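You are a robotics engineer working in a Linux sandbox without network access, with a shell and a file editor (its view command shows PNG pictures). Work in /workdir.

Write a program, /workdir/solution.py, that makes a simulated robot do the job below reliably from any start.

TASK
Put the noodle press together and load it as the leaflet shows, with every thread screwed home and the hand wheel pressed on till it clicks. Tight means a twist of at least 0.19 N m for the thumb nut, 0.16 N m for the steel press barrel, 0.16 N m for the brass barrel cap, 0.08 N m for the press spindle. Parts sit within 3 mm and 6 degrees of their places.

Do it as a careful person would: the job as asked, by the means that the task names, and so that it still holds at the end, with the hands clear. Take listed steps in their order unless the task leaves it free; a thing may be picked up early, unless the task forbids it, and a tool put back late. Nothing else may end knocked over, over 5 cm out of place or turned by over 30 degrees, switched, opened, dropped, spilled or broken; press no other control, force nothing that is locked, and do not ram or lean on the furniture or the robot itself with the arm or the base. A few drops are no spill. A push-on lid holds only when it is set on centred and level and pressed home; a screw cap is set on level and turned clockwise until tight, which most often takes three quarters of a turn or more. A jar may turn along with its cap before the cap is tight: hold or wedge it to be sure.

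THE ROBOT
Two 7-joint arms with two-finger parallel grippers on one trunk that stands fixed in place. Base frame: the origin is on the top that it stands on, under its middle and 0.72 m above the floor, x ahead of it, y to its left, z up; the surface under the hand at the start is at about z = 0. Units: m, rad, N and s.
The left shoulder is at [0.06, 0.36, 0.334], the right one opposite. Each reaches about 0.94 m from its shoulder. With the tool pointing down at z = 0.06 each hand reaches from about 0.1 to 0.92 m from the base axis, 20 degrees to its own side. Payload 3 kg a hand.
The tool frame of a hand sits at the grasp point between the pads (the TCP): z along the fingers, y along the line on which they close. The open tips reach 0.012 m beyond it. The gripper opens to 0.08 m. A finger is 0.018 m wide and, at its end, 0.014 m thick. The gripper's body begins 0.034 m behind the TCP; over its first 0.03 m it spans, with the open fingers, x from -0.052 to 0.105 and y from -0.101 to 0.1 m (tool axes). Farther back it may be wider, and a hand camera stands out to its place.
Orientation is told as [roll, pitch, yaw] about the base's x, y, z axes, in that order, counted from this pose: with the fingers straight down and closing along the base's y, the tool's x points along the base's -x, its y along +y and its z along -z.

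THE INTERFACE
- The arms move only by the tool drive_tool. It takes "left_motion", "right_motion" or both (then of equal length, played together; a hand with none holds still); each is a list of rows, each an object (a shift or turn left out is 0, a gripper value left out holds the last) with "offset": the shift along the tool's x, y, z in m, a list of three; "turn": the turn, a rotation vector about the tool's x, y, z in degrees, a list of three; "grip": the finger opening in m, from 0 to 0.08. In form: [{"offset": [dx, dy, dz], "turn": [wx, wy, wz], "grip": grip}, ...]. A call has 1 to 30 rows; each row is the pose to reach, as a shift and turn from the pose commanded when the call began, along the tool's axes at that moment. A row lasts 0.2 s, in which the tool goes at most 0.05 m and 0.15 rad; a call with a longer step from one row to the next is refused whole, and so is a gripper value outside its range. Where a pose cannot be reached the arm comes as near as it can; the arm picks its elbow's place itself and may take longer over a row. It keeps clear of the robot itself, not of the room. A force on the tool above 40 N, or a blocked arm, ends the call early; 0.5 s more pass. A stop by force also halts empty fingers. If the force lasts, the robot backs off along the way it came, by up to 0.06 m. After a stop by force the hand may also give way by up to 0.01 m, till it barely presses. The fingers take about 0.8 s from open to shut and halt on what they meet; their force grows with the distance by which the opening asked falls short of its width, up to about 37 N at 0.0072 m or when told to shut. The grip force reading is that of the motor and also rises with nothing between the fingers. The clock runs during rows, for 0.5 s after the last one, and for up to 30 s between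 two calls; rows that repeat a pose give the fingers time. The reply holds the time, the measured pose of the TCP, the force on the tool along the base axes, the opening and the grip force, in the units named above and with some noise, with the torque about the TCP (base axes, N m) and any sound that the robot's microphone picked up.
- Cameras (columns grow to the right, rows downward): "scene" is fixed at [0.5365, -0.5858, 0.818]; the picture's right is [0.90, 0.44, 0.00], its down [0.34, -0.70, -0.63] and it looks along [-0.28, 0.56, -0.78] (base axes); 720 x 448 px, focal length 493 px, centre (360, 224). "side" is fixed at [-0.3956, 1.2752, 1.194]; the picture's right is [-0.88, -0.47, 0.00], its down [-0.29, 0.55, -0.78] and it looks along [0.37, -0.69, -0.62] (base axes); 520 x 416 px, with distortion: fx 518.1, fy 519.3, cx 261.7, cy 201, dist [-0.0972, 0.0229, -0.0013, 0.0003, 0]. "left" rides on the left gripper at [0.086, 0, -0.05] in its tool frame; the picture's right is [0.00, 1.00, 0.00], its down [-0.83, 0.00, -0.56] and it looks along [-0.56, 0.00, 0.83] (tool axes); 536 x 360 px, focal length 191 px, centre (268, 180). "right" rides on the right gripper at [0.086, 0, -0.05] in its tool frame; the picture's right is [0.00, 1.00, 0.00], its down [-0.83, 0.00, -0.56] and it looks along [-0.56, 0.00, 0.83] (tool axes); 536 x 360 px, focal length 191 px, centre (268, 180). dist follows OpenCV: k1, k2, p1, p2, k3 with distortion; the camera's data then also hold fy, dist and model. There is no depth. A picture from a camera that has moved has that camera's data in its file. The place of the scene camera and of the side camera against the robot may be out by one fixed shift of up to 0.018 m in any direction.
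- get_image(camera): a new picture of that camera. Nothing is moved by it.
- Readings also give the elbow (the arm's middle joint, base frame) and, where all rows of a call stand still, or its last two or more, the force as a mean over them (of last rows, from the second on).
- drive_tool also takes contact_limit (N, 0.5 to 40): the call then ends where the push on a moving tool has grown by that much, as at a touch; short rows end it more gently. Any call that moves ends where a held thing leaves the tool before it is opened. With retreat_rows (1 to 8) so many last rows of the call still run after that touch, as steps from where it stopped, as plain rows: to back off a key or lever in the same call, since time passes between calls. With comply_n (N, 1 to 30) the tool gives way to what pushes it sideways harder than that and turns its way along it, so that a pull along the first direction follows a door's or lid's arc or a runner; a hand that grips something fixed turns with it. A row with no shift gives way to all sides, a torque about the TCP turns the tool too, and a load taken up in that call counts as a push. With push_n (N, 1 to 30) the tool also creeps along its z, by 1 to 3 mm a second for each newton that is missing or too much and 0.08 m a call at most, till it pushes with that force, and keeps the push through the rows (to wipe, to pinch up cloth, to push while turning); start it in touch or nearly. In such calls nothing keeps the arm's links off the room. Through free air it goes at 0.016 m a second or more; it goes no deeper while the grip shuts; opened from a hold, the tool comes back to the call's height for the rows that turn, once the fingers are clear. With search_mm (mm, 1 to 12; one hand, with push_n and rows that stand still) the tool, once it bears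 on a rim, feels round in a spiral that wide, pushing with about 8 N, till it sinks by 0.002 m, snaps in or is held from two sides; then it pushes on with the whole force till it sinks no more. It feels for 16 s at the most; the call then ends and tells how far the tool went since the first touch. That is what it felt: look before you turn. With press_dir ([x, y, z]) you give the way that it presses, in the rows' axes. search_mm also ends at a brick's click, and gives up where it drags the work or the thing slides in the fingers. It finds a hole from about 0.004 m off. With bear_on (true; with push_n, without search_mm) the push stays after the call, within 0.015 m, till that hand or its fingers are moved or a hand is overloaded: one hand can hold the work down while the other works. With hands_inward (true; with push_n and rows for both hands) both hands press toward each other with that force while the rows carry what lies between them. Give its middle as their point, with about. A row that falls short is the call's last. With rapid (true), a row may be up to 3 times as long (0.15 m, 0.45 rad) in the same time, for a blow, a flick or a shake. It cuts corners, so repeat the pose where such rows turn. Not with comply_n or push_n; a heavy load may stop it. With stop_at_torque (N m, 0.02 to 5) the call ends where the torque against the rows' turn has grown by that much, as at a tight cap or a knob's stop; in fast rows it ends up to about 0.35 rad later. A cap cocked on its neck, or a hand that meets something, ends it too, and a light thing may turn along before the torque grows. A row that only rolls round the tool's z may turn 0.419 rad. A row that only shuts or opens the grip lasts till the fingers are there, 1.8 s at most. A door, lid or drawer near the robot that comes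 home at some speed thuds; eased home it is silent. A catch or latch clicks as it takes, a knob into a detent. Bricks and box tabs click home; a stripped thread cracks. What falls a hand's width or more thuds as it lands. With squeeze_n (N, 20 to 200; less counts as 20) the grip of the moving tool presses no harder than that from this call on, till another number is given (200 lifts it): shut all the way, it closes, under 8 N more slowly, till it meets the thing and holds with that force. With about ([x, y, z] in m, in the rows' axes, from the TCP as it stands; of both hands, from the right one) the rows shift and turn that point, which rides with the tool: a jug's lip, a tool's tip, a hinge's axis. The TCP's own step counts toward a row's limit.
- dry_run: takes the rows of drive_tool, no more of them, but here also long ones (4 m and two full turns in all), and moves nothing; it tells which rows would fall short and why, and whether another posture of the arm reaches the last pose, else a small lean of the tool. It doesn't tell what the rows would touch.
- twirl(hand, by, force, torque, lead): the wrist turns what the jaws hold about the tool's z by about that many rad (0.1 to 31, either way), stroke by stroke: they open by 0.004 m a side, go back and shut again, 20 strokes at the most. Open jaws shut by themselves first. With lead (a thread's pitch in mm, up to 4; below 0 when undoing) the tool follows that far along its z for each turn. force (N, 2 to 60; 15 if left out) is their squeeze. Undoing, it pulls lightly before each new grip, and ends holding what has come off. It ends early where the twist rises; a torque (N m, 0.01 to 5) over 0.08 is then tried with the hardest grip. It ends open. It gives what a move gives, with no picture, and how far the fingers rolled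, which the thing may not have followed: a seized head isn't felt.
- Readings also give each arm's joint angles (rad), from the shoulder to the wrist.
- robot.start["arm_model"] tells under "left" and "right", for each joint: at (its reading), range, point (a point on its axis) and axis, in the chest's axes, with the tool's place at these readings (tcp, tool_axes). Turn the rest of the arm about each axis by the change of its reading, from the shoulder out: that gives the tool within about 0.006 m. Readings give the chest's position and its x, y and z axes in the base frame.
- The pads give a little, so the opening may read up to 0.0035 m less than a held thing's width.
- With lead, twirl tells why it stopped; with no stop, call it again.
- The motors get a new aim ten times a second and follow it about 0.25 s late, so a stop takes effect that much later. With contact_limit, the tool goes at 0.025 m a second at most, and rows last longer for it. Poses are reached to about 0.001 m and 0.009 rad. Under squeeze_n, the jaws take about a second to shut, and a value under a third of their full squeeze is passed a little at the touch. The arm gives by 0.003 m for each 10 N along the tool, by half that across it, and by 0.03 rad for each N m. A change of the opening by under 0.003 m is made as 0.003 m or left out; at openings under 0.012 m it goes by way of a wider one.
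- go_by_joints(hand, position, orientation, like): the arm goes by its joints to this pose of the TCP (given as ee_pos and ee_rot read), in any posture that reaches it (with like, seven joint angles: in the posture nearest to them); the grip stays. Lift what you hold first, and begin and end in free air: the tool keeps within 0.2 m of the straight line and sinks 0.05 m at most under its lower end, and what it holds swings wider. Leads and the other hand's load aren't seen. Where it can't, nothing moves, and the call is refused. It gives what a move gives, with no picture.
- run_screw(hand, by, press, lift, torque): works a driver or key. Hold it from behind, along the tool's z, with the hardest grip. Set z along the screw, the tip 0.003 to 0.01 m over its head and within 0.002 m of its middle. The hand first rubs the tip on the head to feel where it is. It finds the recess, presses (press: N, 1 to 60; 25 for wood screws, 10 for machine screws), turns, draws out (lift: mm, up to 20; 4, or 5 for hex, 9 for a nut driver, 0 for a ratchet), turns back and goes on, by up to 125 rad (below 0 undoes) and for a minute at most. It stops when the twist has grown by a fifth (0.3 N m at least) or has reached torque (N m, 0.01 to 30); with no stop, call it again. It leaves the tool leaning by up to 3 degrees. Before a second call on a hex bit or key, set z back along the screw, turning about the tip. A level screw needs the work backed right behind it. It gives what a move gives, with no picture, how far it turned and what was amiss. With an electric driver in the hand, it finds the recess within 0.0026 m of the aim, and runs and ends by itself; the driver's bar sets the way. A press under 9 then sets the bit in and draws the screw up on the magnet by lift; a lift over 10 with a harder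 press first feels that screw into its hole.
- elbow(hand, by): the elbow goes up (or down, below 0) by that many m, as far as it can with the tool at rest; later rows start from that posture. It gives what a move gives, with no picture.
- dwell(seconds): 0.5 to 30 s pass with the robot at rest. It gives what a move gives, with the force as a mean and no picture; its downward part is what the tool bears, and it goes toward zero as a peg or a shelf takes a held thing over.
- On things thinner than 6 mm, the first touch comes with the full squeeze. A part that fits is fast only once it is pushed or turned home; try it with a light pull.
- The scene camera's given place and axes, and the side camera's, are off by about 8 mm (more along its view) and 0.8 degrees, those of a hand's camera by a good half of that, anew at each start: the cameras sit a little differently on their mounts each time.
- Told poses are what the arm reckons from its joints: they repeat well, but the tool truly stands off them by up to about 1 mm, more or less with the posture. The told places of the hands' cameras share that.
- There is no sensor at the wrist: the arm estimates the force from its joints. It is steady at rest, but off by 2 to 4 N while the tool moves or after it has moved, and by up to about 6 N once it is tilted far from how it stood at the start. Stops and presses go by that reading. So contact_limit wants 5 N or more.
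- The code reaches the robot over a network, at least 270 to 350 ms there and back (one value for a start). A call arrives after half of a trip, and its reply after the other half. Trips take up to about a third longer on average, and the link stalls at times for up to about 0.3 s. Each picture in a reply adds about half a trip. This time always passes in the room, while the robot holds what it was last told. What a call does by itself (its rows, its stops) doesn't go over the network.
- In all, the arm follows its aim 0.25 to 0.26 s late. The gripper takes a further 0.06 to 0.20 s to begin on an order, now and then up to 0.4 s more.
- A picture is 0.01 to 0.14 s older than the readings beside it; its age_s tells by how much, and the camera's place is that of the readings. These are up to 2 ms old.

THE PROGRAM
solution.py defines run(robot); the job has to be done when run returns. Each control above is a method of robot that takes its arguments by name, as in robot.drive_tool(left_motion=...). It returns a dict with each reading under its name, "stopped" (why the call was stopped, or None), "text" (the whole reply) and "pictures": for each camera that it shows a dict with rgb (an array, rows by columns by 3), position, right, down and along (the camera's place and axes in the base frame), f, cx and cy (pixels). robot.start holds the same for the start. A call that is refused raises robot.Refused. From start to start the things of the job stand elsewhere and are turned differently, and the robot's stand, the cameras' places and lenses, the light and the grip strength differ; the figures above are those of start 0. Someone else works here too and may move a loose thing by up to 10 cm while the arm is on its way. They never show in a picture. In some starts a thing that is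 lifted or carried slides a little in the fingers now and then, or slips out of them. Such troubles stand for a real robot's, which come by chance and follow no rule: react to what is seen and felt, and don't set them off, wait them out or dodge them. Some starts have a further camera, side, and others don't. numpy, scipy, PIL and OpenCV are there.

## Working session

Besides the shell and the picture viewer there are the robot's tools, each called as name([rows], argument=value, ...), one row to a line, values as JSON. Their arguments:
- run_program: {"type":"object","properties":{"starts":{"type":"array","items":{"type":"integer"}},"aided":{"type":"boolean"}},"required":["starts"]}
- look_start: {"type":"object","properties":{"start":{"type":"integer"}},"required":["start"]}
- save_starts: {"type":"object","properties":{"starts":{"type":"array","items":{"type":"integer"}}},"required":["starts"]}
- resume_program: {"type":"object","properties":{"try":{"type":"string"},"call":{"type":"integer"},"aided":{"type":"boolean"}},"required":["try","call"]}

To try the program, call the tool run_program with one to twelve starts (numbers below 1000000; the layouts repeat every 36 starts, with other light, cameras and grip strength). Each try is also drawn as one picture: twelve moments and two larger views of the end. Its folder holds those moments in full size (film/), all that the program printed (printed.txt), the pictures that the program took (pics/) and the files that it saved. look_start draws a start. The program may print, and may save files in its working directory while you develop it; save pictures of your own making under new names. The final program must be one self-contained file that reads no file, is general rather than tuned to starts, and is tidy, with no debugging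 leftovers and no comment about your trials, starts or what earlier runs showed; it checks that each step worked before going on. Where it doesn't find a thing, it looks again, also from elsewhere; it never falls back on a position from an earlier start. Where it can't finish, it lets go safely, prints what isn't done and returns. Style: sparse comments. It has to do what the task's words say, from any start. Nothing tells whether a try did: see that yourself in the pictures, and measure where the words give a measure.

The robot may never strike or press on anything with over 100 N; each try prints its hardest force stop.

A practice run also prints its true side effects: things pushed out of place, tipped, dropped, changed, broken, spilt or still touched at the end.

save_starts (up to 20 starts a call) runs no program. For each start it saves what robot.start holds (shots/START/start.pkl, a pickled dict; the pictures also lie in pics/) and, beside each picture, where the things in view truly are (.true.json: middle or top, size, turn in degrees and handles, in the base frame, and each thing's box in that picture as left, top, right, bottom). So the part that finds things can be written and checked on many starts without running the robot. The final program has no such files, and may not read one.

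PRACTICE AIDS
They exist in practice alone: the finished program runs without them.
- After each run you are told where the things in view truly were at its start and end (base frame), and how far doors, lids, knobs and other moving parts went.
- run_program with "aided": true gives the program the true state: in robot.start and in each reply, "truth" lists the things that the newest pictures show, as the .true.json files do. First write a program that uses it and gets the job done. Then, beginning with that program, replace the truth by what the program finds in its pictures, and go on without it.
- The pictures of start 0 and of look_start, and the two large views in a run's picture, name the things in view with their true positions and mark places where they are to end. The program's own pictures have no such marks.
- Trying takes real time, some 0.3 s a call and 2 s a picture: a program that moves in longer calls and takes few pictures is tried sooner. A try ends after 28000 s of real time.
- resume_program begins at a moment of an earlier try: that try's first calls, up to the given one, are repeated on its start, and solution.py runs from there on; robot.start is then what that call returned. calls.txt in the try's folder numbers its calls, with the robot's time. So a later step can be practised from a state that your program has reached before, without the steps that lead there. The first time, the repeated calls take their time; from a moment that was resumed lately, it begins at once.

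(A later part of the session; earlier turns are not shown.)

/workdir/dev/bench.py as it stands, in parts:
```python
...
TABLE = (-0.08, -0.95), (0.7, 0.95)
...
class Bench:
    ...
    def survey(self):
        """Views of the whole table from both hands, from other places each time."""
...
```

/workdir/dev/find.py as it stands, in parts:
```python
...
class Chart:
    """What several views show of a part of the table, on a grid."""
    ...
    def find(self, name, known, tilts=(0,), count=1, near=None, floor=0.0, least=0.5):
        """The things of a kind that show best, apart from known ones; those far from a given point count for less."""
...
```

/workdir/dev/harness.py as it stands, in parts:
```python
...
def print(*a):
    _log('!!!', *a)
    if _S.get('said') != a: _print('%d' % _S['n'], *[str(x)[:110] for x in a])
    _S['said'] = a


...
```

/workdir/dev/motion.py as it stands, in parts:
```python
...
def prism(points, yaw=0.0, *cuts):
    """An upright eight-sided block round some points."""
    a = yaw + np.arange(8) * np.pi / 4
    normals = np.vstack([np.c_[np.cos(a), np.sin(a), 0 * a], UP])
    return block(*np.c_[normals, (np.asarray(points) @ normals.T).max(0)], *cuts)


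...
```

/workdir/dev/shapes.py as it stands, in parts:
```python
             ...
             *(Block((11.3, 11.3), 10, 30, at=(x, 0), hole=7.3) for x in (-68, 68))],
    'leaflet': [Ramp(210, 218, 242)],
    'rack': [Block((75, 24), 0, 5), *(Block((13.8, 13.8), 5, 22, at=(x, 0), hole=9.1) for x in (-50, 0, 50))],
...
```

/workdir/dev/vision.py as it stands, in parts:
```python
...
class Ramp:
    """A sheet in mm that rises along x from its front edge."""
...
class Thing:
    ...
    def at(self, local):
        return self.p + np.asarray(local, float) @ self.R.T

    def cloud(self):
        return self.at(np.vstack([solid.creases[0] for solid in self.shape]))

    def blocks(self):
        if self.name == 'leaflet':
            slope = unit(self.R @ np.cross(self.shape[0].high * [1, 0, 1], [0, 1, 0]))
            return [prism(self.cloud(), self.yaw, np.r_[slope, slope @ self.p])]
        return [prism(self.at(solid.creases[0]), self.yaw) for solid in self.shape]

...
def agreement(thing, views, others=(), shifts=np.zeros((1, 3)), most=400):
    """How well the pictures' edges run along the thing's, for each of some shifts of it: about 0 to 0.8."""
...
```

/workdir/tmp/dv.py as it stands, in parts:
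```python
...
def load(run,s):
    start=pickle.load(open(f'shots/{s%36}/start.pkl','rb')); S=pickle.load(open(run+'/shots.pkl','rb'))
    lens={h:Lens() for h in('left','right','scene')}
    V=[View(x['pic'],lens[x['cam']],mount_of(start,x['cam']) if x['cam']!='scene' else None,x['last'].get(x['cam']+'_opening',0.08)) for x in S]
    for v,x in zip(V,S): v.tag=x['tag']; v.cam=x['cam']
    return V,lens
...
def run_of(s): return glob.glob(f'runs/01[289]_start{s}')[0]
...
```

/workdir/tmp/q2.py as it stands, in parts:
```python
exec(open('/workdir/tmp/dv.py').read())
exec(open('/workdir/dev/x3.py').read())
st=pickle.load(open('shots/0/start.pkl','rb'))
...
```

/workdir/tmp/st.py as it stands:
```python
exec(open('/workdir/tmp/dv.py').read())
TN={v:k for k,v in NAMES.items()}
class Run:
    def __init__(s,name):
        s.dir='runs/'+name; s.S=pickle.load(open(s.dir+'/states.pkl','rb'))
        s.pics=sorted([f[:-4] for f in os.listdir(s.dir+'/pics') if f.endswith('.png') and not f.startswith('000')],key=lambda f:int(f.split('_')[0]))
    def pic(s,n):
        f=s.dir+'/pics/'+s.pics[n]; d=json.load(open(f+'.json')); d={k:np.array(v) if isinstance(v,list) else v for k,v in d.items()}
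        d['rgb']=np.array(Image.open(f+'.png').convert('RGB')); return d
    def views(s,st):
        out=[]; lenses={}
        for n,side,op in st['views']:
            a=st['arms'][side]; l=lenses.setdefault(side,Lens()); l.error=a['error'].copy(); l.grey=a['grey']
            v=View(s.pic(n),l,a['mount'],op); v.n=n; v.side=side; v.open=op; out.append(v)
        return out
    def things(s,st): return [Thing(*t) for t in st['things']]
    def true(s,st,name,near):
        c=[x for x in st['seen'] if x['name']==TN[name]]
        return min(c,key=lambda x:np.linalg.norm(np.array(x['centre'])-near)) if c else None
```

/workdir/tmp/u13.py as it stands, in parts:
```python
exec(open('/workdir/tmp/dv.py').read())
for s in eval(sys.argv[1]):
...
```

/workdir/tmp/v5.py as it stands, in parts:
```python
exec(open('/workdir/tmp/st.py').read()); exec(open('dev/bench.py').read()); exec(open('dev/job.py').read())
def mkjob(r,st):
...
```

```bash
cd /workdir && cp -r dev dev_old_025 && cat > tmp/ed.py <<'EOF'
def sub(f,a,b,n=1):
    s=open('/workdir/dev/'+f+'.py').read()
    assert s.count(a)>=1,('missing',f,a)
    assert n==0 or s.count(a)==n,('count',s.count(a),f,a)
    open('/workdir/dev/'+f+'.py','w').write(s.replace(a,b))
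EOF
python3 - <<'EOF'
exec(open('/workdir/tmp/ed.py').read())
sub('shapes',"Ramp(210, 218, 242)","Ramp(210, 172, 243)")
sub('vision',"""            return [prism(self.cloud(), self.yaw, np.r_[slope, slope @ self.p])]""",
"""            stand = np.vstack([self.cloud(), self.at([[0.235, -0.21, 0], [0.235, 0.21, 0]])])
            return [prism(stand, self.yaw, np.r_[slope, slope @ self.p]) + [0, 0, 0, 0.006]]""")
EOF
cat tmp/w3.py; cat tmp/dv.py; cat tmp/mock.py
```

```text
exec(open('/workdir/tmp/st.py').read())
for run in ('025_start8','025_start6','025_start27','025_start2'):
    r=Run(run); st=r.S[0]; V=[]
    for n in range(16):
        side=r.pics[n].split('_')[1]; a=st['arms'][side]; l=Lens(); l.error=a['error']; l.grey=a['grey']
        V.append(View(r.pic(n),l,a['mount']))
    for t in [t for t in r.things(st) if t.name=='leaflet' and t.p[0]<.65]:
        out=[]
        for d in (150,160,165,170,175,180,190,205,218):
            u=Thing('leaflet',t.p,t.R,[Ramp(210,d,242)])
            sl=np.arange(-.02,.02,.001)[:,None]*u.R[:,1]; u.p+=sl[agreement(u,V,(),sl,200).argmax()]
            adjust([u],V); out.append('%d:%.2f(%.0f)'%(d,agreement(u,V)[0],u.p[1]*1000))
        print(run,t.p*1000,*out)
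import sys,pickle,os,glob,json
os.chdir('/workdir')
for f in ('kin','motion','vision','shapes','find'):
    if os.path.exists(f'dev/{f}.py'): exec(open(f'dev/{f}.py').read())
from PIL import Image
np.set_printoptions(precision=2,suppress=True,linewidth=170)
def mount_of(start,h):
    pic=start['pictures'][h]; R=Rotation.from_euler('xyz',start[h+'_ee_rot']).as_matrix()@DOWN
    return R.T@(pic['position']-start[h+'_ee_pos']), R.T@Rotation.from_matrix(np.stack([pic[k] for k in('right','down','along')],1)).as_matrix()
def load(run,s):
    start=pickle.load(open(f'shots/{s%36}/start.pkl','rb')); S=pickle.load(open(run+'/shots.pkl','rb'))
    lens={h:Lens() for h in('left','right','scene')}
    V=[View(x['pic'],lens[x['cam']],mount_of(start,x['cam']) if x['cam']!='scene' else None,x['last'].get(x['cam']+'_opening',0.08)) for x in S]
    for v,x in zip(V,S): v.tag=x['tag']; v.cam=x['cam']
    return V,lens
def draw(v,things,zoom=3,size=(160,140),centre=None,others=(),label=''):
    c=v.project(things[0].p+[0,0,0.01]) if centre is None else np.array(centre,float)
    o=np.round(c-np.array(size)/2)
    M=np.array([[zoom,0,(0.5-o[0])*zoom-0.5],[0,zoom,(0.5-o[1])*zoom-0.5]],float)
    im=cv2.warpAffine(v.rgb.astype(np.uint8),M,(int(size[0]*zoom),int(size[1]*zoom)),flags=cv2.INTER_CUBIC)
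    for t in things:
        P,n=t.outline(v,[x for x in others if x is not t])
        for u in v.project(P): cv2.circle(im,tuple(np.round((M@np.r_[u,1])*16).astype(int)),14,(255,0,255),-1,cv2.LINE_AA,4)
    cv2.putText(im,label,(3,15),0,0.5,(255,255,0))
    return im
def sheet(ims,cols=3,out='tmp/a.png'):
    ims=list(ims)
    while len(ims)%cols: ims.append(ims[0]*0)
    Image.fromarray(np.vstack([np.hstack(ims[i:i+cols]) for i in range(0,len(ims),cols)])).save(out)
def measure(items,views,lenses=(),reaches=(3,2,2,1.5,1.5,1.2),sig=1.5):
    """items: (thing, builder, dims dict name->value (free ones in list), views)"""
    for reach in reaches:
        sizes=[len(t.free)+len(fr) for t,b,d,fr,vs in items]+[7]*len(lenses)+[3]*len(views)
        sl=[slice(e-s,e) for s,e in zip(sizes,np.cumsum(sizes))]; N=sum(sizes)
        A=[];B=[];W=[]
        for (t,b,d,fr,vs),s in zip(items,sl):
            t.shape=b(**d)
            for v in vs:
                f=pulls(t,v,getattr(t,'occ',()),reach)
                if f is None: continue
                P,o,w,lev=f; row=np.zeros((len(P),N))
                row[:,s.start:s.start+len(t.free)]=np.c_[lev,np.cross(P-t.p,lev)]@t.free.T
                eye=(v.eye-t.p)@t.R
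                allp=lambda sh: t.at(np.vstack([x.edges(eye)[0] for x in sh]))
                P0=allp(t.shape); idx=np.linalg.norm(P[:,None]-P0,axis=2).argmin(1)
                for k,name in enumerate(fr):
                    P1=allp(b(**{**d,name:d[name]+1e-5}))
                    if len(P1)==len(P0): row[:,s.start+len(t.free)+k]=((P1-P0)[idx]*lev).sum(1)/1e-5*sig
                if v.lens in lenses:
                    row[:,sl[len(items)+lenses.index(v.lens)]]=v.lens_levers(P,lev)*LENS_SPREAD
                row[:,sl[len(items)+len(lenses)+views.index(v)]]=-lev*2e-4
                A.append(row);B.append(o);W.append(w)
        A=np.vstack(A);B=np.concatenate(B);W=np.concatenate(W); st=np.zeros(N)
        for _ in range(6):
            Wt=A.T*W/(1+((A@st-B)/(0.3*reach))**2); st=np.linalg.solve(Wt@A+np.eye(N)*2,Wt@B-2*np.r_[np.zeros(N-3*len(views)),np.concatenate([getattr(v,'slip',np.zeros(3))/2e-4 for v in views])])
        for (t,b,d,fr,vs),s in zip(items,sl):
            t.moved(st[s][:len(t.free)]@t.free)
            for k,name in enumerate(fr): d[name]+=st[s][len(t.free)+k]*sig
            t.shape=b(**d)
        for s,l in zip(sl[len(items):],lenses): l.error=l.error+st[s]*LENS_SPREAD
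        for s,v in zip(sl[len(items)+len(lenses):],views): v.told=v.told+st[s]*2e-4; v.slip=getattr(v,'slip',0)+st[s]*2e-4
    print('median residual',np.median(abs(A@st-B)))
    for t,b,d,fr,vs in items: print(t.name,t.p*1000,'yaw %.1f'%np.degrees(t.yaw),{k:round(float(x),1) for k,x in d.items()})
    for l in lenses: print('lens',l.error*1000)
NAMES={'press leg':'leg','green catch dish':'dish','blue press bridge':'bridge','pierced brass die':'die','red seal ring':'ring','rice dough plug':'dough','wooden piston':'piston','thumb nut':'nut','steel press barrel':'barrel','brass barrel cap':'cap','press spindle':'spindle','black hand wheel':'wheel','leg rack':'rack'}
TT=pickle.load(open('tmp/T.pkl','rb'))
def truth(s):
    out=[]
    for k,n in NAMES.items():
        for st,t in TT[k]:
            if st==s%36:
                x=Thing(n,[*t['centre'][:2],0.005*(n=='leg')],turn(2,np.radians(t['yaw']))); x.raw=t; out.append(x)
    return out
def run_of(s): return glob.glob(f'runs/01[289]_start{s}')[0]
def survey(run):
    S=pickle.load(open(run+'/shots.pkl','rb')); lens={h:Lens() for h in('left','right')}; V=[]
    for h in lens:
        shots=[(x['pic'],np.array(x['last'][h+'_ee_pos']),Rotation.from_euler('xyz',x['last'][h+'_ee_rot']).as_matrix()@DOWN) for x in S if x['cam']==h]
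        m=lens[h].m=mounting(shots)
        V+=[View(x[0],lens[h],m[0],0.08) for x in shots]
        lens[h].grey=np.median([x[0]['rgb'][:240:8,::8] for x in shots],axis=(0,1,2))
    f=run+'/cal.pkl'
    try:
        for l,e in zip(lens.values(),pickle.load(open('tmp/cal_%s.pkl'%run.split('/')[1],'rb'))): l.error=e
    except FileNotFoundError:
        calibrate(V,list(lens.values())); pickle.dump([l.error for l in lens.values()],open('tmp/cal_%s.pkl'%run.split('/')[1],'wb'))
    return V,lens
# kinematic stand-in robot for offline smoke tests
import copy
class Mock:
    class Refused(Exception): pass
    def __init__(s,start):
        s.start=start; s.r={k:v for k,v in start.items() if k!='pictures'}; s.ch={h:Chain(h,start) for h in('left','right')}; s.r['text']=''; s.r['stopped']=None; s.rows=0
    def pose(s,h): return np.array(s.r[h+'_ee_pos']),Rotation.from_euler('xyz',s.r[h+'_ee_rot']).as_matrix()@DOWN
    def follow(s,h,rows,check):
        p0,R0=s.pose(h); q=np.array(s.r[h+'_joint angles']); pp,RR=p0,R0; out=None
        for row in rows:
            p=p0+R0@np.array(row.get('offset',[0,0,0.])); R=R0@Rotation.from_rotvec(row.get('turn',[0,0,0]),degrees=True).as_matrix()
            if check: assert np.linalg.norm(p-pp)<=0.05 and angle_between(R,RR)<=(0.419 if np.linalg.norm(p-pp)<1e-9 and R[:,2]@RR[:,2]>0.99999 else 0.15),(np.linalg.norm(p-pp),angle_between(R,RR))
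            if np.linalg.norm(p-pp)>1e-6 or angle_between(R,RR)>1e-5:
                Q=s.ch[h].solve(p,R)
                if not len(Q): return out,False
                c=np.linalg.norm((Q-q)*[.3,1,.3,1,1,1,1],axis=1)+0.6*(abs(Q[:,2])+0.5*abs(Q[:,4])); 
                if abs(Q[c.argmin()]-q)[3:].max()>1.0: return out,False
                q=Q[c.argmin()]
            pp,RR=p,R; out=p,R,q
        return out,True
    def dry_run(s,left_motion=None,right_motion=None):
        h='left' if left_motion else 'right'
        return dict(text='every row is in reach' if s.follow(h,left_motion or right_motion,False)[1] else 'short')
    def drive_tool(s,left_motion=None,right_motion=None,**k):
        h='left' if left_motion else 'right'; rows=left_motion or right_motion; assert len(rows)<=30
        out,ok=s.follow(h,rows,True); s.r=dict(s.r); s.r['t']+=0.2*len(rows)+0.85
        if out: s.r[h+'_ee_pos']=out[0]; s.r[h+'_ee_rot']=Rotation.from_matrix(out[1]@DOWN).as_euler('xyz'); s.r[h+'_joint angles']=out[2]
        if 'grip' in rows[-1]: s.r[h+'_opening']=max(rows[-1]['grip'],0.024)
        s.r['text']='' if ok else 'mock fell short'
        return s.r
    def twirl(s,**k): return dict(s.r,stopped='torque')
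    def get_image(s,camera):
        pic=dict(s.start['pictures'][camera]); p,R=s.pose(camera); R0=Rotation.from_euler('xyz',s.start[camera+'_ee_rot']).as_matrix()@DOWN
        pic['position']=p+R@R0.T@(np.array(pic['position'])-s.start[camera+'_ee_pos'])
        for k in('right','down','along'): pic[k]=R@R0.T@np.array(pic[k])
        pic['rgb']=pic['rgb']*0+100
        return dict(pictures={camera:pic})
```

```bash
cd /workdir && cat > tmp/w4.py <<'EOF'
# leaflets found in each survey
import sys,time,pickle,os,glob
exec(open('/workdir/tmp/dv.py').read()); exec(open('dev/bench.py').read())
for s in eval(sys.argv[1]):
    V,lens=survey(run_of(s)); chart=Chart(V,*TABLE); b=chart.find('base',[])
    L=chart.find('leaflet',b,count=5,least=0.3)
    st=pickle.load(open(f'shots/{s%36}/start.pkl','rb'))
    print(s,s%36,'base',b[0].p[:2]*1000,' | '.join('(%.0f %.0f) y%.1f sc%.2f ag%.2f'%(*(x.p[:2]*1000),np.degrees(x.yaw),x.score,agreement(x,V)[0]) for x in L),flush=True)
EOF
(OMP_NUM_THREADS=1 python3 tmp/w4.py "range(36,54)" > tmp/o1.txt &  OMP_NUM_THREADS=1 python3 tmp/w4.py "range(54,72)" > tmp/o2.txt; wait); cat tmp/o1.txt tmp/o2.txt
```

```text
36 0 base [314.72  50.38] (349 -890) y-0.0 sc1.15 ag0.52 | (478 730) y-0.0 sc0.96 ag0.44 | (496 20) y3.7 sc0.87 ag0.40 | (-58 -4) y-0.0 sc0.44 ag0.20 | (395 316) y-1.7 sc0.39 ag0.20
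37 1 base [314.83  99.08] (474 768) y0.1 sc1.43 ag0.65 | (498 22) y3.9 sc1.21 ag0.55 | (346 -841) y0.2 sc1.08 ag0.49 | (403 431) y1.7 sc0.44 ag0.24 | (-54 10) y0.1 sc0.36 ag0.19
38 2 base [ 316.57 -200.35] (509 -177) y0.7 sc1.02 ag0.48 | (482 472) y-0.1 sc0.80 ag0.37 | (-60 13) y0.2 sc0.58 ag0.28 | (313 110) y-2.3 sc0.34 ag0.18
39 3 base [313.57  50.21] (347 -890) y0.1 sc1.04 ag0.47 | (476 729) y0.2 sc0.94 ag0.50 | (503 3) y2.0 sc0.73 ag0.40 | (-60 -4) y0.5 sc0.45 ag0.21
40 4 base [315.56   0.72] (479 671) y0.0 sc1.16 ag0.53 | (347 -940) y-0.0 sc1.10 ag0.50 | (507 -42) y0.5 sc0.94 ag0.43 | (-58 -28) y0.0 sc0.45 ag0.21 | (400 257) y0.2 sc0.34 ag0.18
41 5 base [ 315.4  -400.19] (495 -441) y-0.2 sc1.07 ag0.49 | (478 272) y0.0 sc1.00 ag0.46 | (-57 -85) y0.1 sc0.39 ag0.19 | (321 62) y-0.0 sc0.30 ag0.15
42 6 base [266.09  -0.32] (297 -940) y0.0 sc1.11 ag0.50 | (427 671) y0.1 sc1.09 ag0.50 | (436 -53) y0.9 sc0.94 ag0.42 | (691 -389) y0.1 sc0.34 ag0.24 | (374 197) y9.1 sc0.31 ag0.15
43 7 base [316.44  99.75] (479 768) y-0.0 sc1.23 ag0.56 | (511 64) y-0.5 sc0.93 ag0.48 | (341 -842) y0.0 sc0.75 ag0.35 | (18 -718) y0.9 sc0.46 ag0.25
44 8 base [313.47   0.  ] (474 669) y0.0 sc1.22 ag0.58 | (345 -939) y0.3 sc1.14 ag0.52 | (501 -46) y1.4 sc0.73 ag0.40 | (-56 32) y0.1 sc0.44 ag0.21
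45 9 base [313.25 101.59] (348 -840) y0.2 sc1.12 ag0.51 | (476 770) y-0.4 sc1.12 ag0.50 | (505 54) y0.1 sc1.00 ag0.45 | (170 -948) y0.3 sc0.52 ag0.24 | (-59 58) y0.2 sc0.44 ag0.20
46 10 base [315.15   1.42] (348 -940) y0.1 sc1.08 ag0.49 | (477 672) y0.1 sc0.90 ag0.49 | (505 21) y0.9 sc0.87 ag0.42 | (-60 79) y0.3 sc0.47 ag0.23 | (392 127) y-8.2 sc0.32 ag0.15
47 11 base [315.89  51.42] (479 720) y-0.1 sc1.17 ag0.53 | (345 -890) y-0.2 sc1.11 ag0.50 | (503 0) y-0.3 sc1.00 ag0.45 | (-55 49) y-0.4 sc0.46 ag0.22 | (308 -895) y-0.6 sc0.46 ag0.24
48 12 base [315.75 -99.47] (480 572) y-0.2 sc1.04 ag0.47 | (510 -162) y1.6 sc0.92 ag0.41
49 13 base [315.98  -0.13] (480 670) y-0.1 sc1.12 ag0.52 | (340 -940) y-0.1 sc0.94 ag0.43 | (486 -54) y0.3 sc0.85 ag0.39 | (-57 -18) y-0.1 sc0.46 ag0.21 | (368 90) y0.0 sc0.42 ag0.23
50 14 base [314.08  -0.36] (346 -939) y0.1 sc1.21 ag0.55 | (474 669) y0.1 sc1.12 ag0.51 | (510 -17) y0.4 sc1.05 ag0.47 | (-57 -11) y0.3 sc0.59 ag0.29 | (390 121) y-5.2 sc0.35 ag0.18
51 15 base [315.54 -99.81] (347 -1041) y-0.0 sc1.24 ag0.57 | (479 570) y0.0 sc1.03 ag0.47 | (509 -136) y-1.3 sc1.02 ag0.46 | (-56 -74) y-0.1 sc0.46 ag0.21 | (262 -960) y-0.2 sc0.41 ag0.20
52 16 base [ 316.11 -297.86] (506 -318) y1.5 sc1.21 ag0.55 | (476 370) y0.1 sc1.11 ag0.51 | (-55 74) y0.1 sc0.44 ag0.21 | (418 -6) y5.2 sc0.40 ag0.20
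53 17 base [316.39  99.03] (480 769) y-0.0 sc1.23 ag0.56 | (345 -841) y-0.2 sc1.09 ag0.49 | (506 59) y-1.3 sc0.90 ag0.41 | (-57 -65) y-0.2 sc0.38 ag0.19 | (259 -744) y-1.0 sc0.36 ag0.19
54 18 base [314.23  -0.27] (475 668) y-0.1 sc1.27 ag0.65 | (510 -9) y0.9 sc1.11 ag0.55 | (345 -940) y-0.0 sc1.05 ag0.47 | (-58 30) y-0.4 sc0.54 ag0.24 | (321 343) y0.5 sc0.38 ag0.23
55 19 base [313.83  -0.78] (476 669) y-0.1 sc1.37 ag0.62 | (498 -132) y0.1 sc1.23 ag0.56 | (344 -938) y-0.1 sc1.10 ag0.50 | (-56 -13) y-0.1 sc0.65 ag0.30 | (321 347) y0.7 sc0.32 ag0.16
56 20 base [314.54 100.7 ] (476 770) y-0.1 sc1.05 ag0.53 | (348 -849) y0.2 sc1.00 ag0.45 | (489 112) y0.3 sc0.96 ag0.45 | (17 -756) y0.6 sc0.47 ag0.33 | (-60 65) y-0.1 sc0.47 ag0.22
57 21 base [314.84   0.2 ] (477 670) y-0.0 sc1.07 ag0.56 | (341 -938) y-0.0 sc0.97 ag0.46 | (510 23) y-0.2 sc0.75 ag0.39 | (-56 -22) y0.2 sc0.58 ag0.28
58 22 base [313.34 100.31] (474 770) y0.1 sc1.21 ag0.55 | (493 50) y0.1 sc0.75 ag0.42 | (342 -832) y0.2 sc0.65 ag0.37 | (403 316) y1.7 sc0.40 ag0.21 | (-57 -90) y0.1 sc0.33 ag0.15
59 23 base [314.5   50.79] (477 721) y0.0 sc1.16 ag0.53 | (348 -889) y-0.1 sc1.10 ag0.50 | (511 -16) y2.4 sc0.84 ag0.39 | (-59 -6) y-0.1 sc0.63 ag0.30 | (376 174) y-0.6 sc0.33 ag0.18
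60 24 base [264.01  49.99] (425 719) y0.0 sc1.19 ag0.54 | (697 -387) y0.8 sc1.14 ag0.55 | (297 -890) y0.1 sc1.11 ag0.50 | (443 54) y-1.2 sc1.06 ag0.48 | (254 -989) y0.5 sc0.57 ag0.31
61 25 base [315.21 -97.97] (477 570) y-0.1 sc1.14 ag0.51 | (501 -150) y-0.0 sc1.12 ag0.51 | (-56 1) y-0.0 sc0.61 ag0.29
62 26 base [315.26   0.76] (477 671) y0.1 sc1.16 ag0.52 | (348 -939) y0.1 sc1.14 ag0.51 | (511 -141) y0.5 sc0.83 ag0.43 | (-57 -26) y0.3 sc0.58 ag0.28
63 27 base [265.02  51.05] (298 -890) y0.1 sc1.11 ag0.51 | (426 721) y-0.0 sc1.00 ag0.46 | (449 29) y-1.9 sc0.94 ag0.42 | (689 -414) y0.1 sc0.56 ag0.31 | (251 -986) y-0.2 sc0.40 ag0.27
64 28 base [314.41   0.44] (347 -939) y0.1 sc1.22 ag0.56 | (476 670) y0.1 sc1.17 ag0.53 | (490 1) y-1.0 sc0.80 ag0.36
65 29 base [ 314.42 -100.82] (478 570) y-0.1 sc1.25 ag0.57 | (503 -147) y-2.8 sc1.00 ag0.45 | (-57 2) y-0.2 sc0.45 ag0.21 | (261 -925) y-0.1 sc0.41 ag0.21 | (408 263) y-3.8 sc0.39 ag0.19
66 30 base [315.69   0.73] (479 670) y0.0 sc1.17 ag0.58 | (347 -940) y-0.0 sc1.06 ag0.49 | (494 -23) y0.9 sc0.96 ag0.43 | (-57 72) y-0.1 sc0.45 ag0.21 | (321 559) y0.5 sc0.32 ag0.16
67 31 base [ 314.02 -298.35] (474 368) y-0.0 sc1.13 ag0.52 | (506 -373) y1.4 sc0.98 ag0.44 | (-58 -29) y0.1 sc0.53 ag0.24 | (364 -242) y-0.8 sc0.33 ag0.18
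68 32 base [314.75 -98.09] (474 569) y0.2 sc1.35 ag0.61 | (496 -154) y-3.3 sc1.30 ag0.59 | (-58 1) y0.1 sc0.68 ag0.31 | (367 -36) y0.4 sc0.46 ag0.25 | (407 233) y3.0 sc0.36 ag0.18
69 33 base [314.91  -0.21] (477 669) y0.0 sc1.27 ag0.58 | (346 -939) y-0.1 sc1.13 ag0.52 | (510 -48) y-0.1 sc1.00 ag0.46 | (-58 -24) y-0.1 sc0.53 ag0.26
70 34 base [313.26 -49.28] (473 619) y-0.0 sc1.38 ag0.62 | (498 -100) y-0.1 sc1.35 ag0.61 | (345 -985) y0.2 sc1.11 ag0.50 | (-56 86) y0.4 sc0.46 ag0.22 | (420 77) y0.1 sc0.38 ag0.21
71 35 base [315.2  100.99] (479 782) y-0.1 sc1.09 ag0.51 | (348 -840) y0.0 sc1.05 ag0.47 | (500 58) y3.8 sc0.89 ag0.40 | (-57 -85) y0.2 sc0.40 ag0.19 | (308 -860) y-1.2 sc0.36 ag0.21
```

```bash
cd /workdir && ls runs/025_start34; head -5 runs/025_start34/calls.txt | cut -c1-300; grep -n "dry" runs/025_start34/log.txt | head -5 | cut -c1-300; grep -n '!!!' runs/025_start34/log.txt | cut -c1-200
```

```text
calls.txt
film
film.png
log.txt
pics
printed.txt
solution.py
states.pkl
1 1.3 s drive_tool
2 2.5 s drive_tool
3 3.0 s dry_run
4 6.5 s drive_tool
5 6.9 s dry_run
836: 659 1543.1   dry left hand would fall short: row 2, 3, 4, 5, 6, 7, 8, 9 (row 2: joint 1 at its end (1 is at the shoulder); short by 0.039 m and 0.07 rad; another posture of the arm reaches the last pose)
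837: 660 1543.1   dry left hand would fall short: row 14, 15, 16, 17, 18, 19, 20 (row 14: joint 1 at its end (1 is at the shoulder); short by 0.037 m and 0.017 rad; another posture of the arm reaches the last pose)
838: 661 1543.1   dry left hand would fall short: row 1, 2, 17, 18, 19, 20, 21, 22, 23, 24, 25, 26 (row 1: joint 1 at its end (1 is at the shoulder); short by 0.012 m and 0.07 rad; another posture of the arm reaches the last pose)
839: 662 1543.1   dry left hand would fall short: row 1, 2, 3, 4, 5, 6, 7, 8, 9 (row 1: joint 1 at its end (1 is at the shoulder); short by 0.039 m and 0.07 rad; another posture of the arm reaches the last pose)
840: 663 1543.1   dry left hand would fall short: row 14, 15, 16, 17, 18, 19, 20 (row 14: joint 1 at its end (1 is at the shoulder); short by 0.037 m and 0.017 rad; another posture of the arm reaches the last pose)
302: 271  416.0 !!! thumb nut: the fingers met something on their way down
834: 658 1543.1 !!! dough: the left arm was held up on its way
876: 698 1543.1 !!! dough: the left arm found no way
918: 738 1543.1 !!! dough: the left arm found no way
939: 757 1608.9 !!! dough: it is not in the fingers
957: 781 1657.3 !!! dough: the left arm was held up on its way
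1109: 932 1775.0 !!! dough: it is not in the fingers
1151: 977 1857.4 !!! dough: it is not in the fingers
1187:1012 1919.4 !!! dough: it is not in the fingers
1222:1046 1980.7 !!! dough: it is not in the fingers
1224:1048 1986.3 !!! not done: dough, piston, barrel cap, spindle, hand wheel
```

```bash
cd /workdir && sed -n 790,835p runs/025_start34/log.txt | cut -c1-250; sed -n 918,975p runs/025_start34/log.txt | cut -c1-250; ls runs/025_start34/film | head -20
```

```text
                 miss [ 0.   0.7 -0.2] 4.6 mrad
 630 1463.2 refit 1.10 bridge p[315.7 -50.4  74. ] yaw 90.7 tilt 0.5 TRUE c[315. -50.  84.] foot 74 yaw -89.0 tilt 0 views [119, 120]
 630 1463.2 refit 1.33 barrel p[315.3 -50.4  86.1] yaw 75.7 tilt 0.3 TRUE c[315. -50. 118.] foot 86 yaw -156.0 tilt 0 views [119, 120]
 630 1463.2 FASTEN barrel p[315.3 -50.4  86.1] yaw 75.7 tilt 0.3 TRUE c[315. -50. 118.] foot 86 yaw -156.0 tilt 0 [0.5 0.1]
 631 1463.2    _newdrive r [314.5 -51.  164.1] [  0.  -0. -55.] F [-0.4  0.2  0.4] open 56.0 0N q   
                 miss [-0.7 -0.8 -0. ] 2.1 mrad
 632 1465.2    _newdrive r [315.4 -50.3 139.1] [  0.  -0. -55.] F [0.5 1.4 1.8] open 56.0 0N q  {'contact_limit': 9} 
                 miss [ 0.2 -0.1 -0. ] 2.1 mrad
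 633 1467.7    fasten r [315.3 -50.1 138.7] [-0.  0. 47.] F [ 0.  -1.4  0.9] open 67.5 0N q  {'by': 6.235718984927276, 'force': 15, 'torque': 0.26, 'lead': 1.5} fingers rolled: 1.117 stopped: the twist at the wrist rose to the torque asked for
 634 1491.8    _newdrive r [315.4 -50.3 168.5] [-0. -0. 47.] F [-0.2  0.2  1.1] open 67.5 0N q   
                 miss [ 0.1 -0.2 -0.2] 0.0 mrad
 635 1493.0    _newdrive r [314.7 -49.9 193.3] [-0.  0. 47.] F [ 0.6  0.5 -0.1] open 80.1 0N q   
                 miss [-0.7  0.4 -0.2] 0.0 mrad
 636 1494.5    _newdrive r [314.7 -50.  193.3] [-0.  0. 47.] F [0.6 0.5 0. ] open 80.1 0N q   
 638 1495.7    roll r [314.8 -50.1 193.5] [ -0.  -0. -45.] F [-0.3  0.2  1.3] open 80.1 0N q   
 640 1498.3    roll r [315.  -50.1 193.6] [ 0. -0. 47.] F [0.4 1.2 1.4] open 80.1 0N q   
 641 1500.8    _newdrive r [315.1 -50.  193.7] [-0.  0. 47.] F [-0.3  0.7  1.6] open 80.1 0N q   
                 miss [ 0.4 -0.1  0.4] 5.5 mrad
 641 1501.9 refit 1.07 bridge p[315.9 -50.4  73.6] yaw 90.7 tilt 0.5 TRUE c[315. -50.  84.] foot 74 yaw -89.0 tilt 0 views [121, 122]
 641 1501.9 refit 1.37 barrel p[315.4 -50.4  85.8] yaw 75.7 tilt 0.2 TRUE c[315. -50. 118.] foot 86 yaw 126.0 tilt 0 views [121, 122]
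 641 1501.9 FASTEN barrel p[315.4 -50.4  85.8] yaw 75.7 tilt 0.2 TRUE c[315. -50. 118.] foot 86 yaw 126.0 tilt 0 [0.6 0.2]
 642 1501.9    _newdrive r [315.  -50.4 163.6] [-0. -0. 47.] F [-0.7  0.6  1.7] open 56.0 0N q   
                 miss [-0.3 -0.2 -0.3] 6.4 mrad
 643 1503.8    _newdrive r [315.  -49.4 138.9] [-0.  0. 47.] F [1.1 0.7 2.7] open 56.0 0N q  {'contact_limit': 9} 
                 miss [-0.3  0.8  0. ] 2.5 mrad
 644 1506.2    fasten r [315.2 -49.9 139.4] [-0.  0. 43.] F [1.  0.9 0.8] open 66.9 0N q  {'by': 6.883816078005793, 'force': 15, 'torque': 0.26, 'lead': 1.5} fingers rolled: 0.017 stopped: the twist at the wrist rose to the torque asked for
 645 1519.3    _newdrive r [315.1 -49.8 169.7] [-0.  0. 43.] F [-0.6  0.7  0.4] open 66.9 0N q   
                 miss [-0.1 -0.   0.3] 0.0 mrad
 646 1520.5    _newdrive r [315.2 -50.1 194.5] [-0.  0. 43.] F [-0.8  0.7  0.7] open 80.1 0N q   
                 miss [ 0.1 -0.3 -0.2] 0.0 mrad
 647 1521.5    _newdrive r [315.1 -49.9 194.2] [-0.  0. 43.] F [-0.9  0.7  0.7] open 80.1 0N q   
 649 1522.7    roll r [315.1 -50.1 193.8] [ -0.   0. -49.] F [-2.7  0.7  1. ] open 80.1 0N q   
 651 1525.4    roll r [315.  -49.6 193.8] [ 0.  0. 43.] F [0.1 1.6 2. ] open 80.1 0N q   
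 652 1527.9    _newdrive r [314.9 -49.5 195. ] [ 0.  0. 43.] F [-0.2  2.   1.2] open 80.1 0N q   
                 miss [-0.3  0.6  0.5] 2.8 mrad
 652 1529.0 refit 1.13 bridge p[315.8 -50.5  73.7] yaw 90.7 tilt 0.5 TRUE c[315. -50.  84.] foot 74 yaw -89.0 tilt 0 views [123, 124]
 652 1529.0 refit 1.37 barrel p[315.2 -50.5  86. ] yaw 75.7 tilt 0.2 TRUE c[315. -50. 118.] foot 86 yaw 127.0 tilt 0 views [123, 124]
 652 1529.0 === BUILD ('dough', 0) cpu 68
 652 1529.0 TAKE dough p[ 284.9 -254.7    0. ] yaw 0.0 tilt 0.0 TRUE c[ 286. -257.   17.] foot 0 yaw 158.0 tilt 0 {}
 654 1529.0    _newdrive r [ 354.6 -697.6  297.6] [-0. -0. -3.] F [0.9 0.4 0.7] open 80.1 0N q   
 656 1534.6    _newdrive l [356.3 695.8 319.3] [ 0. -0.  3.] F [ 0.8 -1.1 -0.7] open 80.1 0N q   
 657 1536.0    _newdrive l [570.6  34.8 198. ] [  -0.    0. -101.] F [ 0.8 -1.1  0.9] open 80.1 0N q   
 658 1540.8    _newdrive l [ 482.9 -102.5  165.8] [   0.   -1. -121.] F [ 0.2 -1.5 -0.1] open 80.1 0N q   left hand out of reach, approached as far as the arm can: row 5 (row 5: joint 1 at its end (1 is at the shoulder); short by 0.031 m and 0.07 rad
 658 1543.1 drive fell short: nearest row 23 of 31 [-6.4 -5.8 -0.7] 24 mrad t: 1543.1 left_ee_pos: [0.4829, -0.1025, 0.1658] left_ee_rot: [0.008, -0.01, -2.115] left_wrist_force: [0.2, -1.5, -0.1] left_torque: [0.08, 0.1, 0.14] left_opening: 0.0801 l
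 658 1543.1 !!! dough: the left arm was held up on its way
 658 1543.1 TAKE dough p[ 284.9 -254.7    0. ] yaw 0.0 tilt 0.0 TRUE c[ 286. -257.   17.] foot 0 yaw 158.0 tilt 0 {}
 738 1543.1 !!! dough: the left arm found no way
 738 1543.1 TAKE dough p[ 284.9 -254.7    0. ] yaw 0.0 tilt 0.0 TRUE c[ 286. -257.   17.] foot 0 yaw 158.0 tilt 0 {}
 740 1543.1    _newdrive l [ 482.8 -102.5  191.3] [   0.   -1. -121.] F [ 1.4 -1.3 -2.5] open 80.1 0N q   
 741 1581.3    _newdrive l [479.5 604.4 284. ] [  0.  -1. -21.] F [ 0.1 -1.2 -0.3] open 80.1 0N q   
 742 1586.2    _newdrive l [355.4 696.1 294.4] [0. 0. 3.] F [ 1.3 -1.6 -1.9] open 80.1 0N q   
 744 1587.8    _newdrive r [ 286.2 -255.3  107.7] [-0. 28. -0.] F [ 0.1 -0.1  1.1] open 80.1 0N q   
 745 1592.6    _newdrive r [ 284.9 -255.2   84.6] [ 0. 29.  0.] F [ 1.  -1.5  1.8] open 80.1 0N q   
 746 1593.6    _newdrive r [ 285.  -255.1   84.8] [ 0. 29.  0.] F [ 1.1 -1.5  1.8] open 80.1 0N q   
 748 1594.8    roll r [ 284.9 -255.3   84.5] [-29.  -1. -92.] F [ 0.5 -1.6  2.3] open 80.1 0N q   
 750 1597.3    roll r [ 285.1 -255.1   84.4] [-0. 29.  0.] F [-0.9 -0.2 -0.2] open 80.1 0N q   
 751 1599.8    _newdrive r [ 285.3 -255.3   85.3] [ 0. 29.  0.] F [-0.6  0.2 -0.7] open 80.1 0N q   
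                 miss [ 0.4 -0.1  0.7] 6.7 mrad
 751 1600.9 refit 1.16 dough p[ 286.3 -257.     0.4] yaw 0.0 tilt 0.0 TRUE c[ 286. -257.   17.] foot 0 yaw 158.0 tilt 0 views [125, 126]
 752 1600.9    grip r [ 285.4 -255.3   85.2] [ 0. 29.  0.] F [-0.5  0.2 -0.8] open 45.1 0N q   
 753 1602.4    _newdrive r [ 285.9 -256.5   59.3] [-0. 29. -1.] F [-1.1 -0.8  1.4] open 45.1 0N q   
                 miss [-0.3  0.3 -0.2] 7.1 mrad
 754 1603.4    _newdrive r [ 286.4 -256.7   34.5] [-0. 29.  0.] F [ 0.7 -0.6  2.1] open 45.1 0N q  {'contact_limit': 9} 
                 miss [0.2 0.1 0. ] 3.9 mrad
 755 1605.8    grip r [ 286.3 -256.7   34.5] [ 0. 29.  0.] F [ 0.7 -0.6  2.5] open 35.0 0N q   
 756 1607.0    grip r [ 286.3 -256.7   34.5] [ 0. 29.  0.] F [ 0.7 -0.6  2.5] open 30.0 8N q   
 757 1608.2    _newdrive r [ 286.3 -256.7   34.4] [ 0. 29.  0.] F [ 0.7 -0.7  2.5] open 31.9 0N q   stopped in row 1 (right hand): the held thing left the tool; the commanded pose is now the measured one
 757 1608.9 !!! dough: it is not in the fingers
 757 1608.9 HUNT dough p[ 286.3 -256.9    0. ] yaw 0.0 tilt 0.0 TRUE c[ 286. -257.   17.] foot 0 yaw 158.0 tilt 0
 759 1608.9    _newdrive r [ 285.4 -256.6  114.5] [ 0. 29.  0.] F [-0.9  0.3  0. ] open 30.8 0N q   
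 760 1611.2    _newdrive r [ 259.9 -242.6  269.6] [  0.  -0. -29.] F [-1.4 -1.1  1.7] open 80.1 0N q   
 761 1613.7    _newdrive r [ 260.  -242.4  269.6] [  0.  -0. -29.] F [-1.2 -1.3  1.5] open 80.1 0N q   
 764 1614.9    _newdrive r [ 319.5 -325.2  284.8] [ 0. -0. 95.] F [ 0.  -0.8  2.2] open 80.1 0N q   
 765 1620.7    _newdrive r [ 333.4 -344.4  270.8] [ -0.   0. 118.] F [0.9 2.1 1.7] open 80.1 0N q   
 766 1623.0    _newdrive r [ 333.4 -344.4  270.8] [ -0.   0. 118.] F [1.  2.1 1.7] open 80.1 0N q   
 769 1624.3    _newdrive r [ 374.  -304.3  270. ] [  0.   0. 151.] F [0.9 0.3 0.3] open 80.1 0N q   
 770 1627.2    _newdrive r [ 373.8 -304.4  270.1] [  0.   0. 151.] F [0.7 0.3 0.2] open 80.1 0N q   
 773 1628.5    _newdrive r [ 333.8 -168.8  269.7] [   0.    0. -118.] F [-1.4 -1.6 -0.9] open 80.1 0N q   
 774 1633.2    _newdrive r [ 333.9 -169.1  269.8] [   0.    0. -119.] F [-1.3 -1.7 -0.8] open 80.1 0N q   
 775 1634.5 seek [('dough p[ 294.7 -305.5   16.8] yaw 96.6 tilt 90.0 TRUE c[ 292', '1.08')]
 777 1634.5    _newdrive r [ 446.4 -422.9  298.1] [  1.   3. 116.] F [-2.2  0.2  0.6] open 80.1 0N q   
 778 1645.6    _newdrive r [ 355.9 -696.7  295.9] [-0. -0. -3.] F [-0.7  0.2  1.1] open 80.1 0N q   
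 780 1650.2    _newdrive l [612.4  47.6 253.3] [ 13.  -2. -39.] F [ 0.8 -1.6  0.4] open 80.1 0N q   
 781 1655.5    _newdrive l [549.5 -72.9 211.3] [ 10.  -3. -47.] F [ 0.  -0.1 -0.6] open 80.1 0N q   left hand out of reach, approached as far as the arm can: row 4 (row 4: joint 1 at its end (1 is at the shoulder); short by 0.017 m and 0.017 rad)
 781 1657.3 drive fell short: nearest row 23 of 33 [ 7.7 13.8  6. ] 9 mrad t: 1657.3 left_ee_pos: [0.5495, -0.0729, 0.2113] left_ee_rot: [0.18, -0.045, -0.813] left_wrist_force: [0.0, -0.1, -0.6] left_torque: [-0.15, 0.12, -0.01] left_opening: 0.0801
 781 1657.3 !!! dough: the left arm was held up on its way
 781 1657.3 HUNT dough p[ 286.3 -256.9    0. ] yaw 0.0 tilt 0.0 TRUE c[ 292. -289.   16.] foot -8 yaw -176.0 tilt 88
 782 1657.3   dry left hand would fall short: row 1, 2, 3, 4, 5, 6, 7, 8, 9, 10, 11, 12, 13, 14, 15, 16, 17, 18, 19, 20, 21, 22, 23, 24, 25, 26, 27, 28, 29, 30 (row 1: joint 1 at its end (1 is at the shoulder); short by 0.009 m and 0.105 rad; another
 783 1657.3   dry left hand would fall short: row 27, 28, 29, 30 (row 27: joint 1 at its end (1 is at the shoulder); short by 0.042 m and 0.017 rad; another posture of the arm reaches the last pose)
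 784 1657.3   dry left hand would fall short: row 26, 27, 28, 29, 30 (row 26: joint 1 at its end (1 is at the shoulder); short by 0.05 m and 0.035 rad; another posture of the arm reaches the last pose)
 785 1657.3   dry left hand would fall short: row 1, 2, 3, 4, 5, 6, 7, 8, 9, 10, 11, 12, 13, 14, 15, 16, 17, 18, 19, 20, 21, 22, 23, 24, 25, 26, 27, 28, 29, 30 (row 1: joint 1 at its end (1 is at the shoulder); short by 0.009 m and 0.105 rad; another
 786 1657.3   dry left hand would fall short: row 27, 28, 29, 30 (row 27: joint 1 at its end (1 is at the shoulder); short by 0.042 m and 0.017 rad; another posture of the arm reaches the last pose)
 787 1657.3   dry left hand would fall short: row 1, 2, 3, 4, 5, 6, 7, 8, 9, 10, 11, 12, 13, 14, 15, 16, 17, 18, 19, 20, 21, 22, 23, 24, 25, 26, 27, 28, 29, 30 (row 1: joint 1 at its end (1 is at the shoulder); short by 0.008 m and 0.105 rad; another
 788 1657.3   dry left hand would fall short: row 27, 28, 29, 30 (row 27: joint 1 at its end (1 is at the shoulder); short by 0.038 m and 0.017 rad; another posture of the arm reaches the last pose)
 789 1657.3   dry left hand would fall short: row 26, 27, 28, 29, 30 (row 26: joint 1 at its end (1 is at the shoulder); short by 0.045 m and 0.017 rad; another posture of the arm reaches the last pose)
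 790 1657.3   dry left hand would fall short: row 1, 2, 3, 4, 5, 6, 7, 8, 9, 10, 11, 12, 13, 14, 15, 16, 17, 18, 19, 20, 21, 22, 23, 24, 25, 26, 27, 28, 29, 30 (row 1: joint 1 at its end (1 is at the shoulder); short by 0.008 m and 0.105 rad; another
 791 1657.3   dry left hand would fall short: row 27, 28, 29, 30 (row 27: joint 1 at its end (1 is at the shoulder); short by 0.038 m and 0.017 rad; another posture of the arm reaches the last pose)
 792 1657.3   dry left hand would fall short: row 1, 2, 3, 4, 5, 6, 7, 8, 9, 10, 11, 12, 13, 14, 15, 16, 17, 18, 19, 20, 21, 22, 23, 24, 25, 26, 27, 28, 29, 30 (row 1: joint 1 at its end (1 is at the shoulder); short by 0.011 m and 0.105 rad; another
 793 1657.3   dry left hand would fall short: row 26, 27, 28, 29, 30 (row 26: joint 1 at its end (1 is at the shoulder); short by 0.058 m and 0.087 rad; another posture of the arm reaches the last pose)
 794 1657.3   dry left hand would fall short: row 25, 26, 27, 28, 29, 30 (row 25: joint 1 at its end (1 is at the shoulder); short by 0.03 m and 0.035 rad; another posture of the arm reaches the last pose)
 795 1657.3   dry left hand would fall short: row 1, 2, 3, 4, 5, 6, 7, 8, 9, 10, 11, 12, 13, 14, 15, 16, 17, 18, 19, 20, 21, 22, 23, 24, 25, 26, 27, 28, 29, 30 (row 1: joint 1 at its end (1 is at the shoulder); short by 0.011 m and 0.105 rad; another
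 796 1657.3   dry left hand would fall short: row 26, 27, 28, 29, 30 (row 26: joint 1 at its end (1 is at the shoulder); short by 0.058 m and 0.087 rad; another posture of the arm reaches the last pose)
 797 1657.3   dry left hand would fall short: row 1, 2, 3, 4, 5, 6, 7, 8, 9, 10, 11, 12, 13, 14, 15, 16, 17, 18, 19, 20, 21, 22, 23, 24, 25, 26, 27, 28, 29, 30 (row 1: joint 1 at its end (1 is at the shoulder); short by 0.012 m and 0.105 rad; another
 798 1657.3   dry left hand would fall short: row 26, 27, 28, 29, 30 (row 26: joint 1 at its end (1 is at the shoulder); short by 0.065 m and 0.087 rad; another posture of the arm reaches the last pose)
00_0s.png
01_36s.png
02_85s.png
03_154s.png
04_243s.png
05_337s.png
06_614s.png
07_935s.png
08_1188s.png
09_1453s.png
10_1787s.png
11_1986s.png
```

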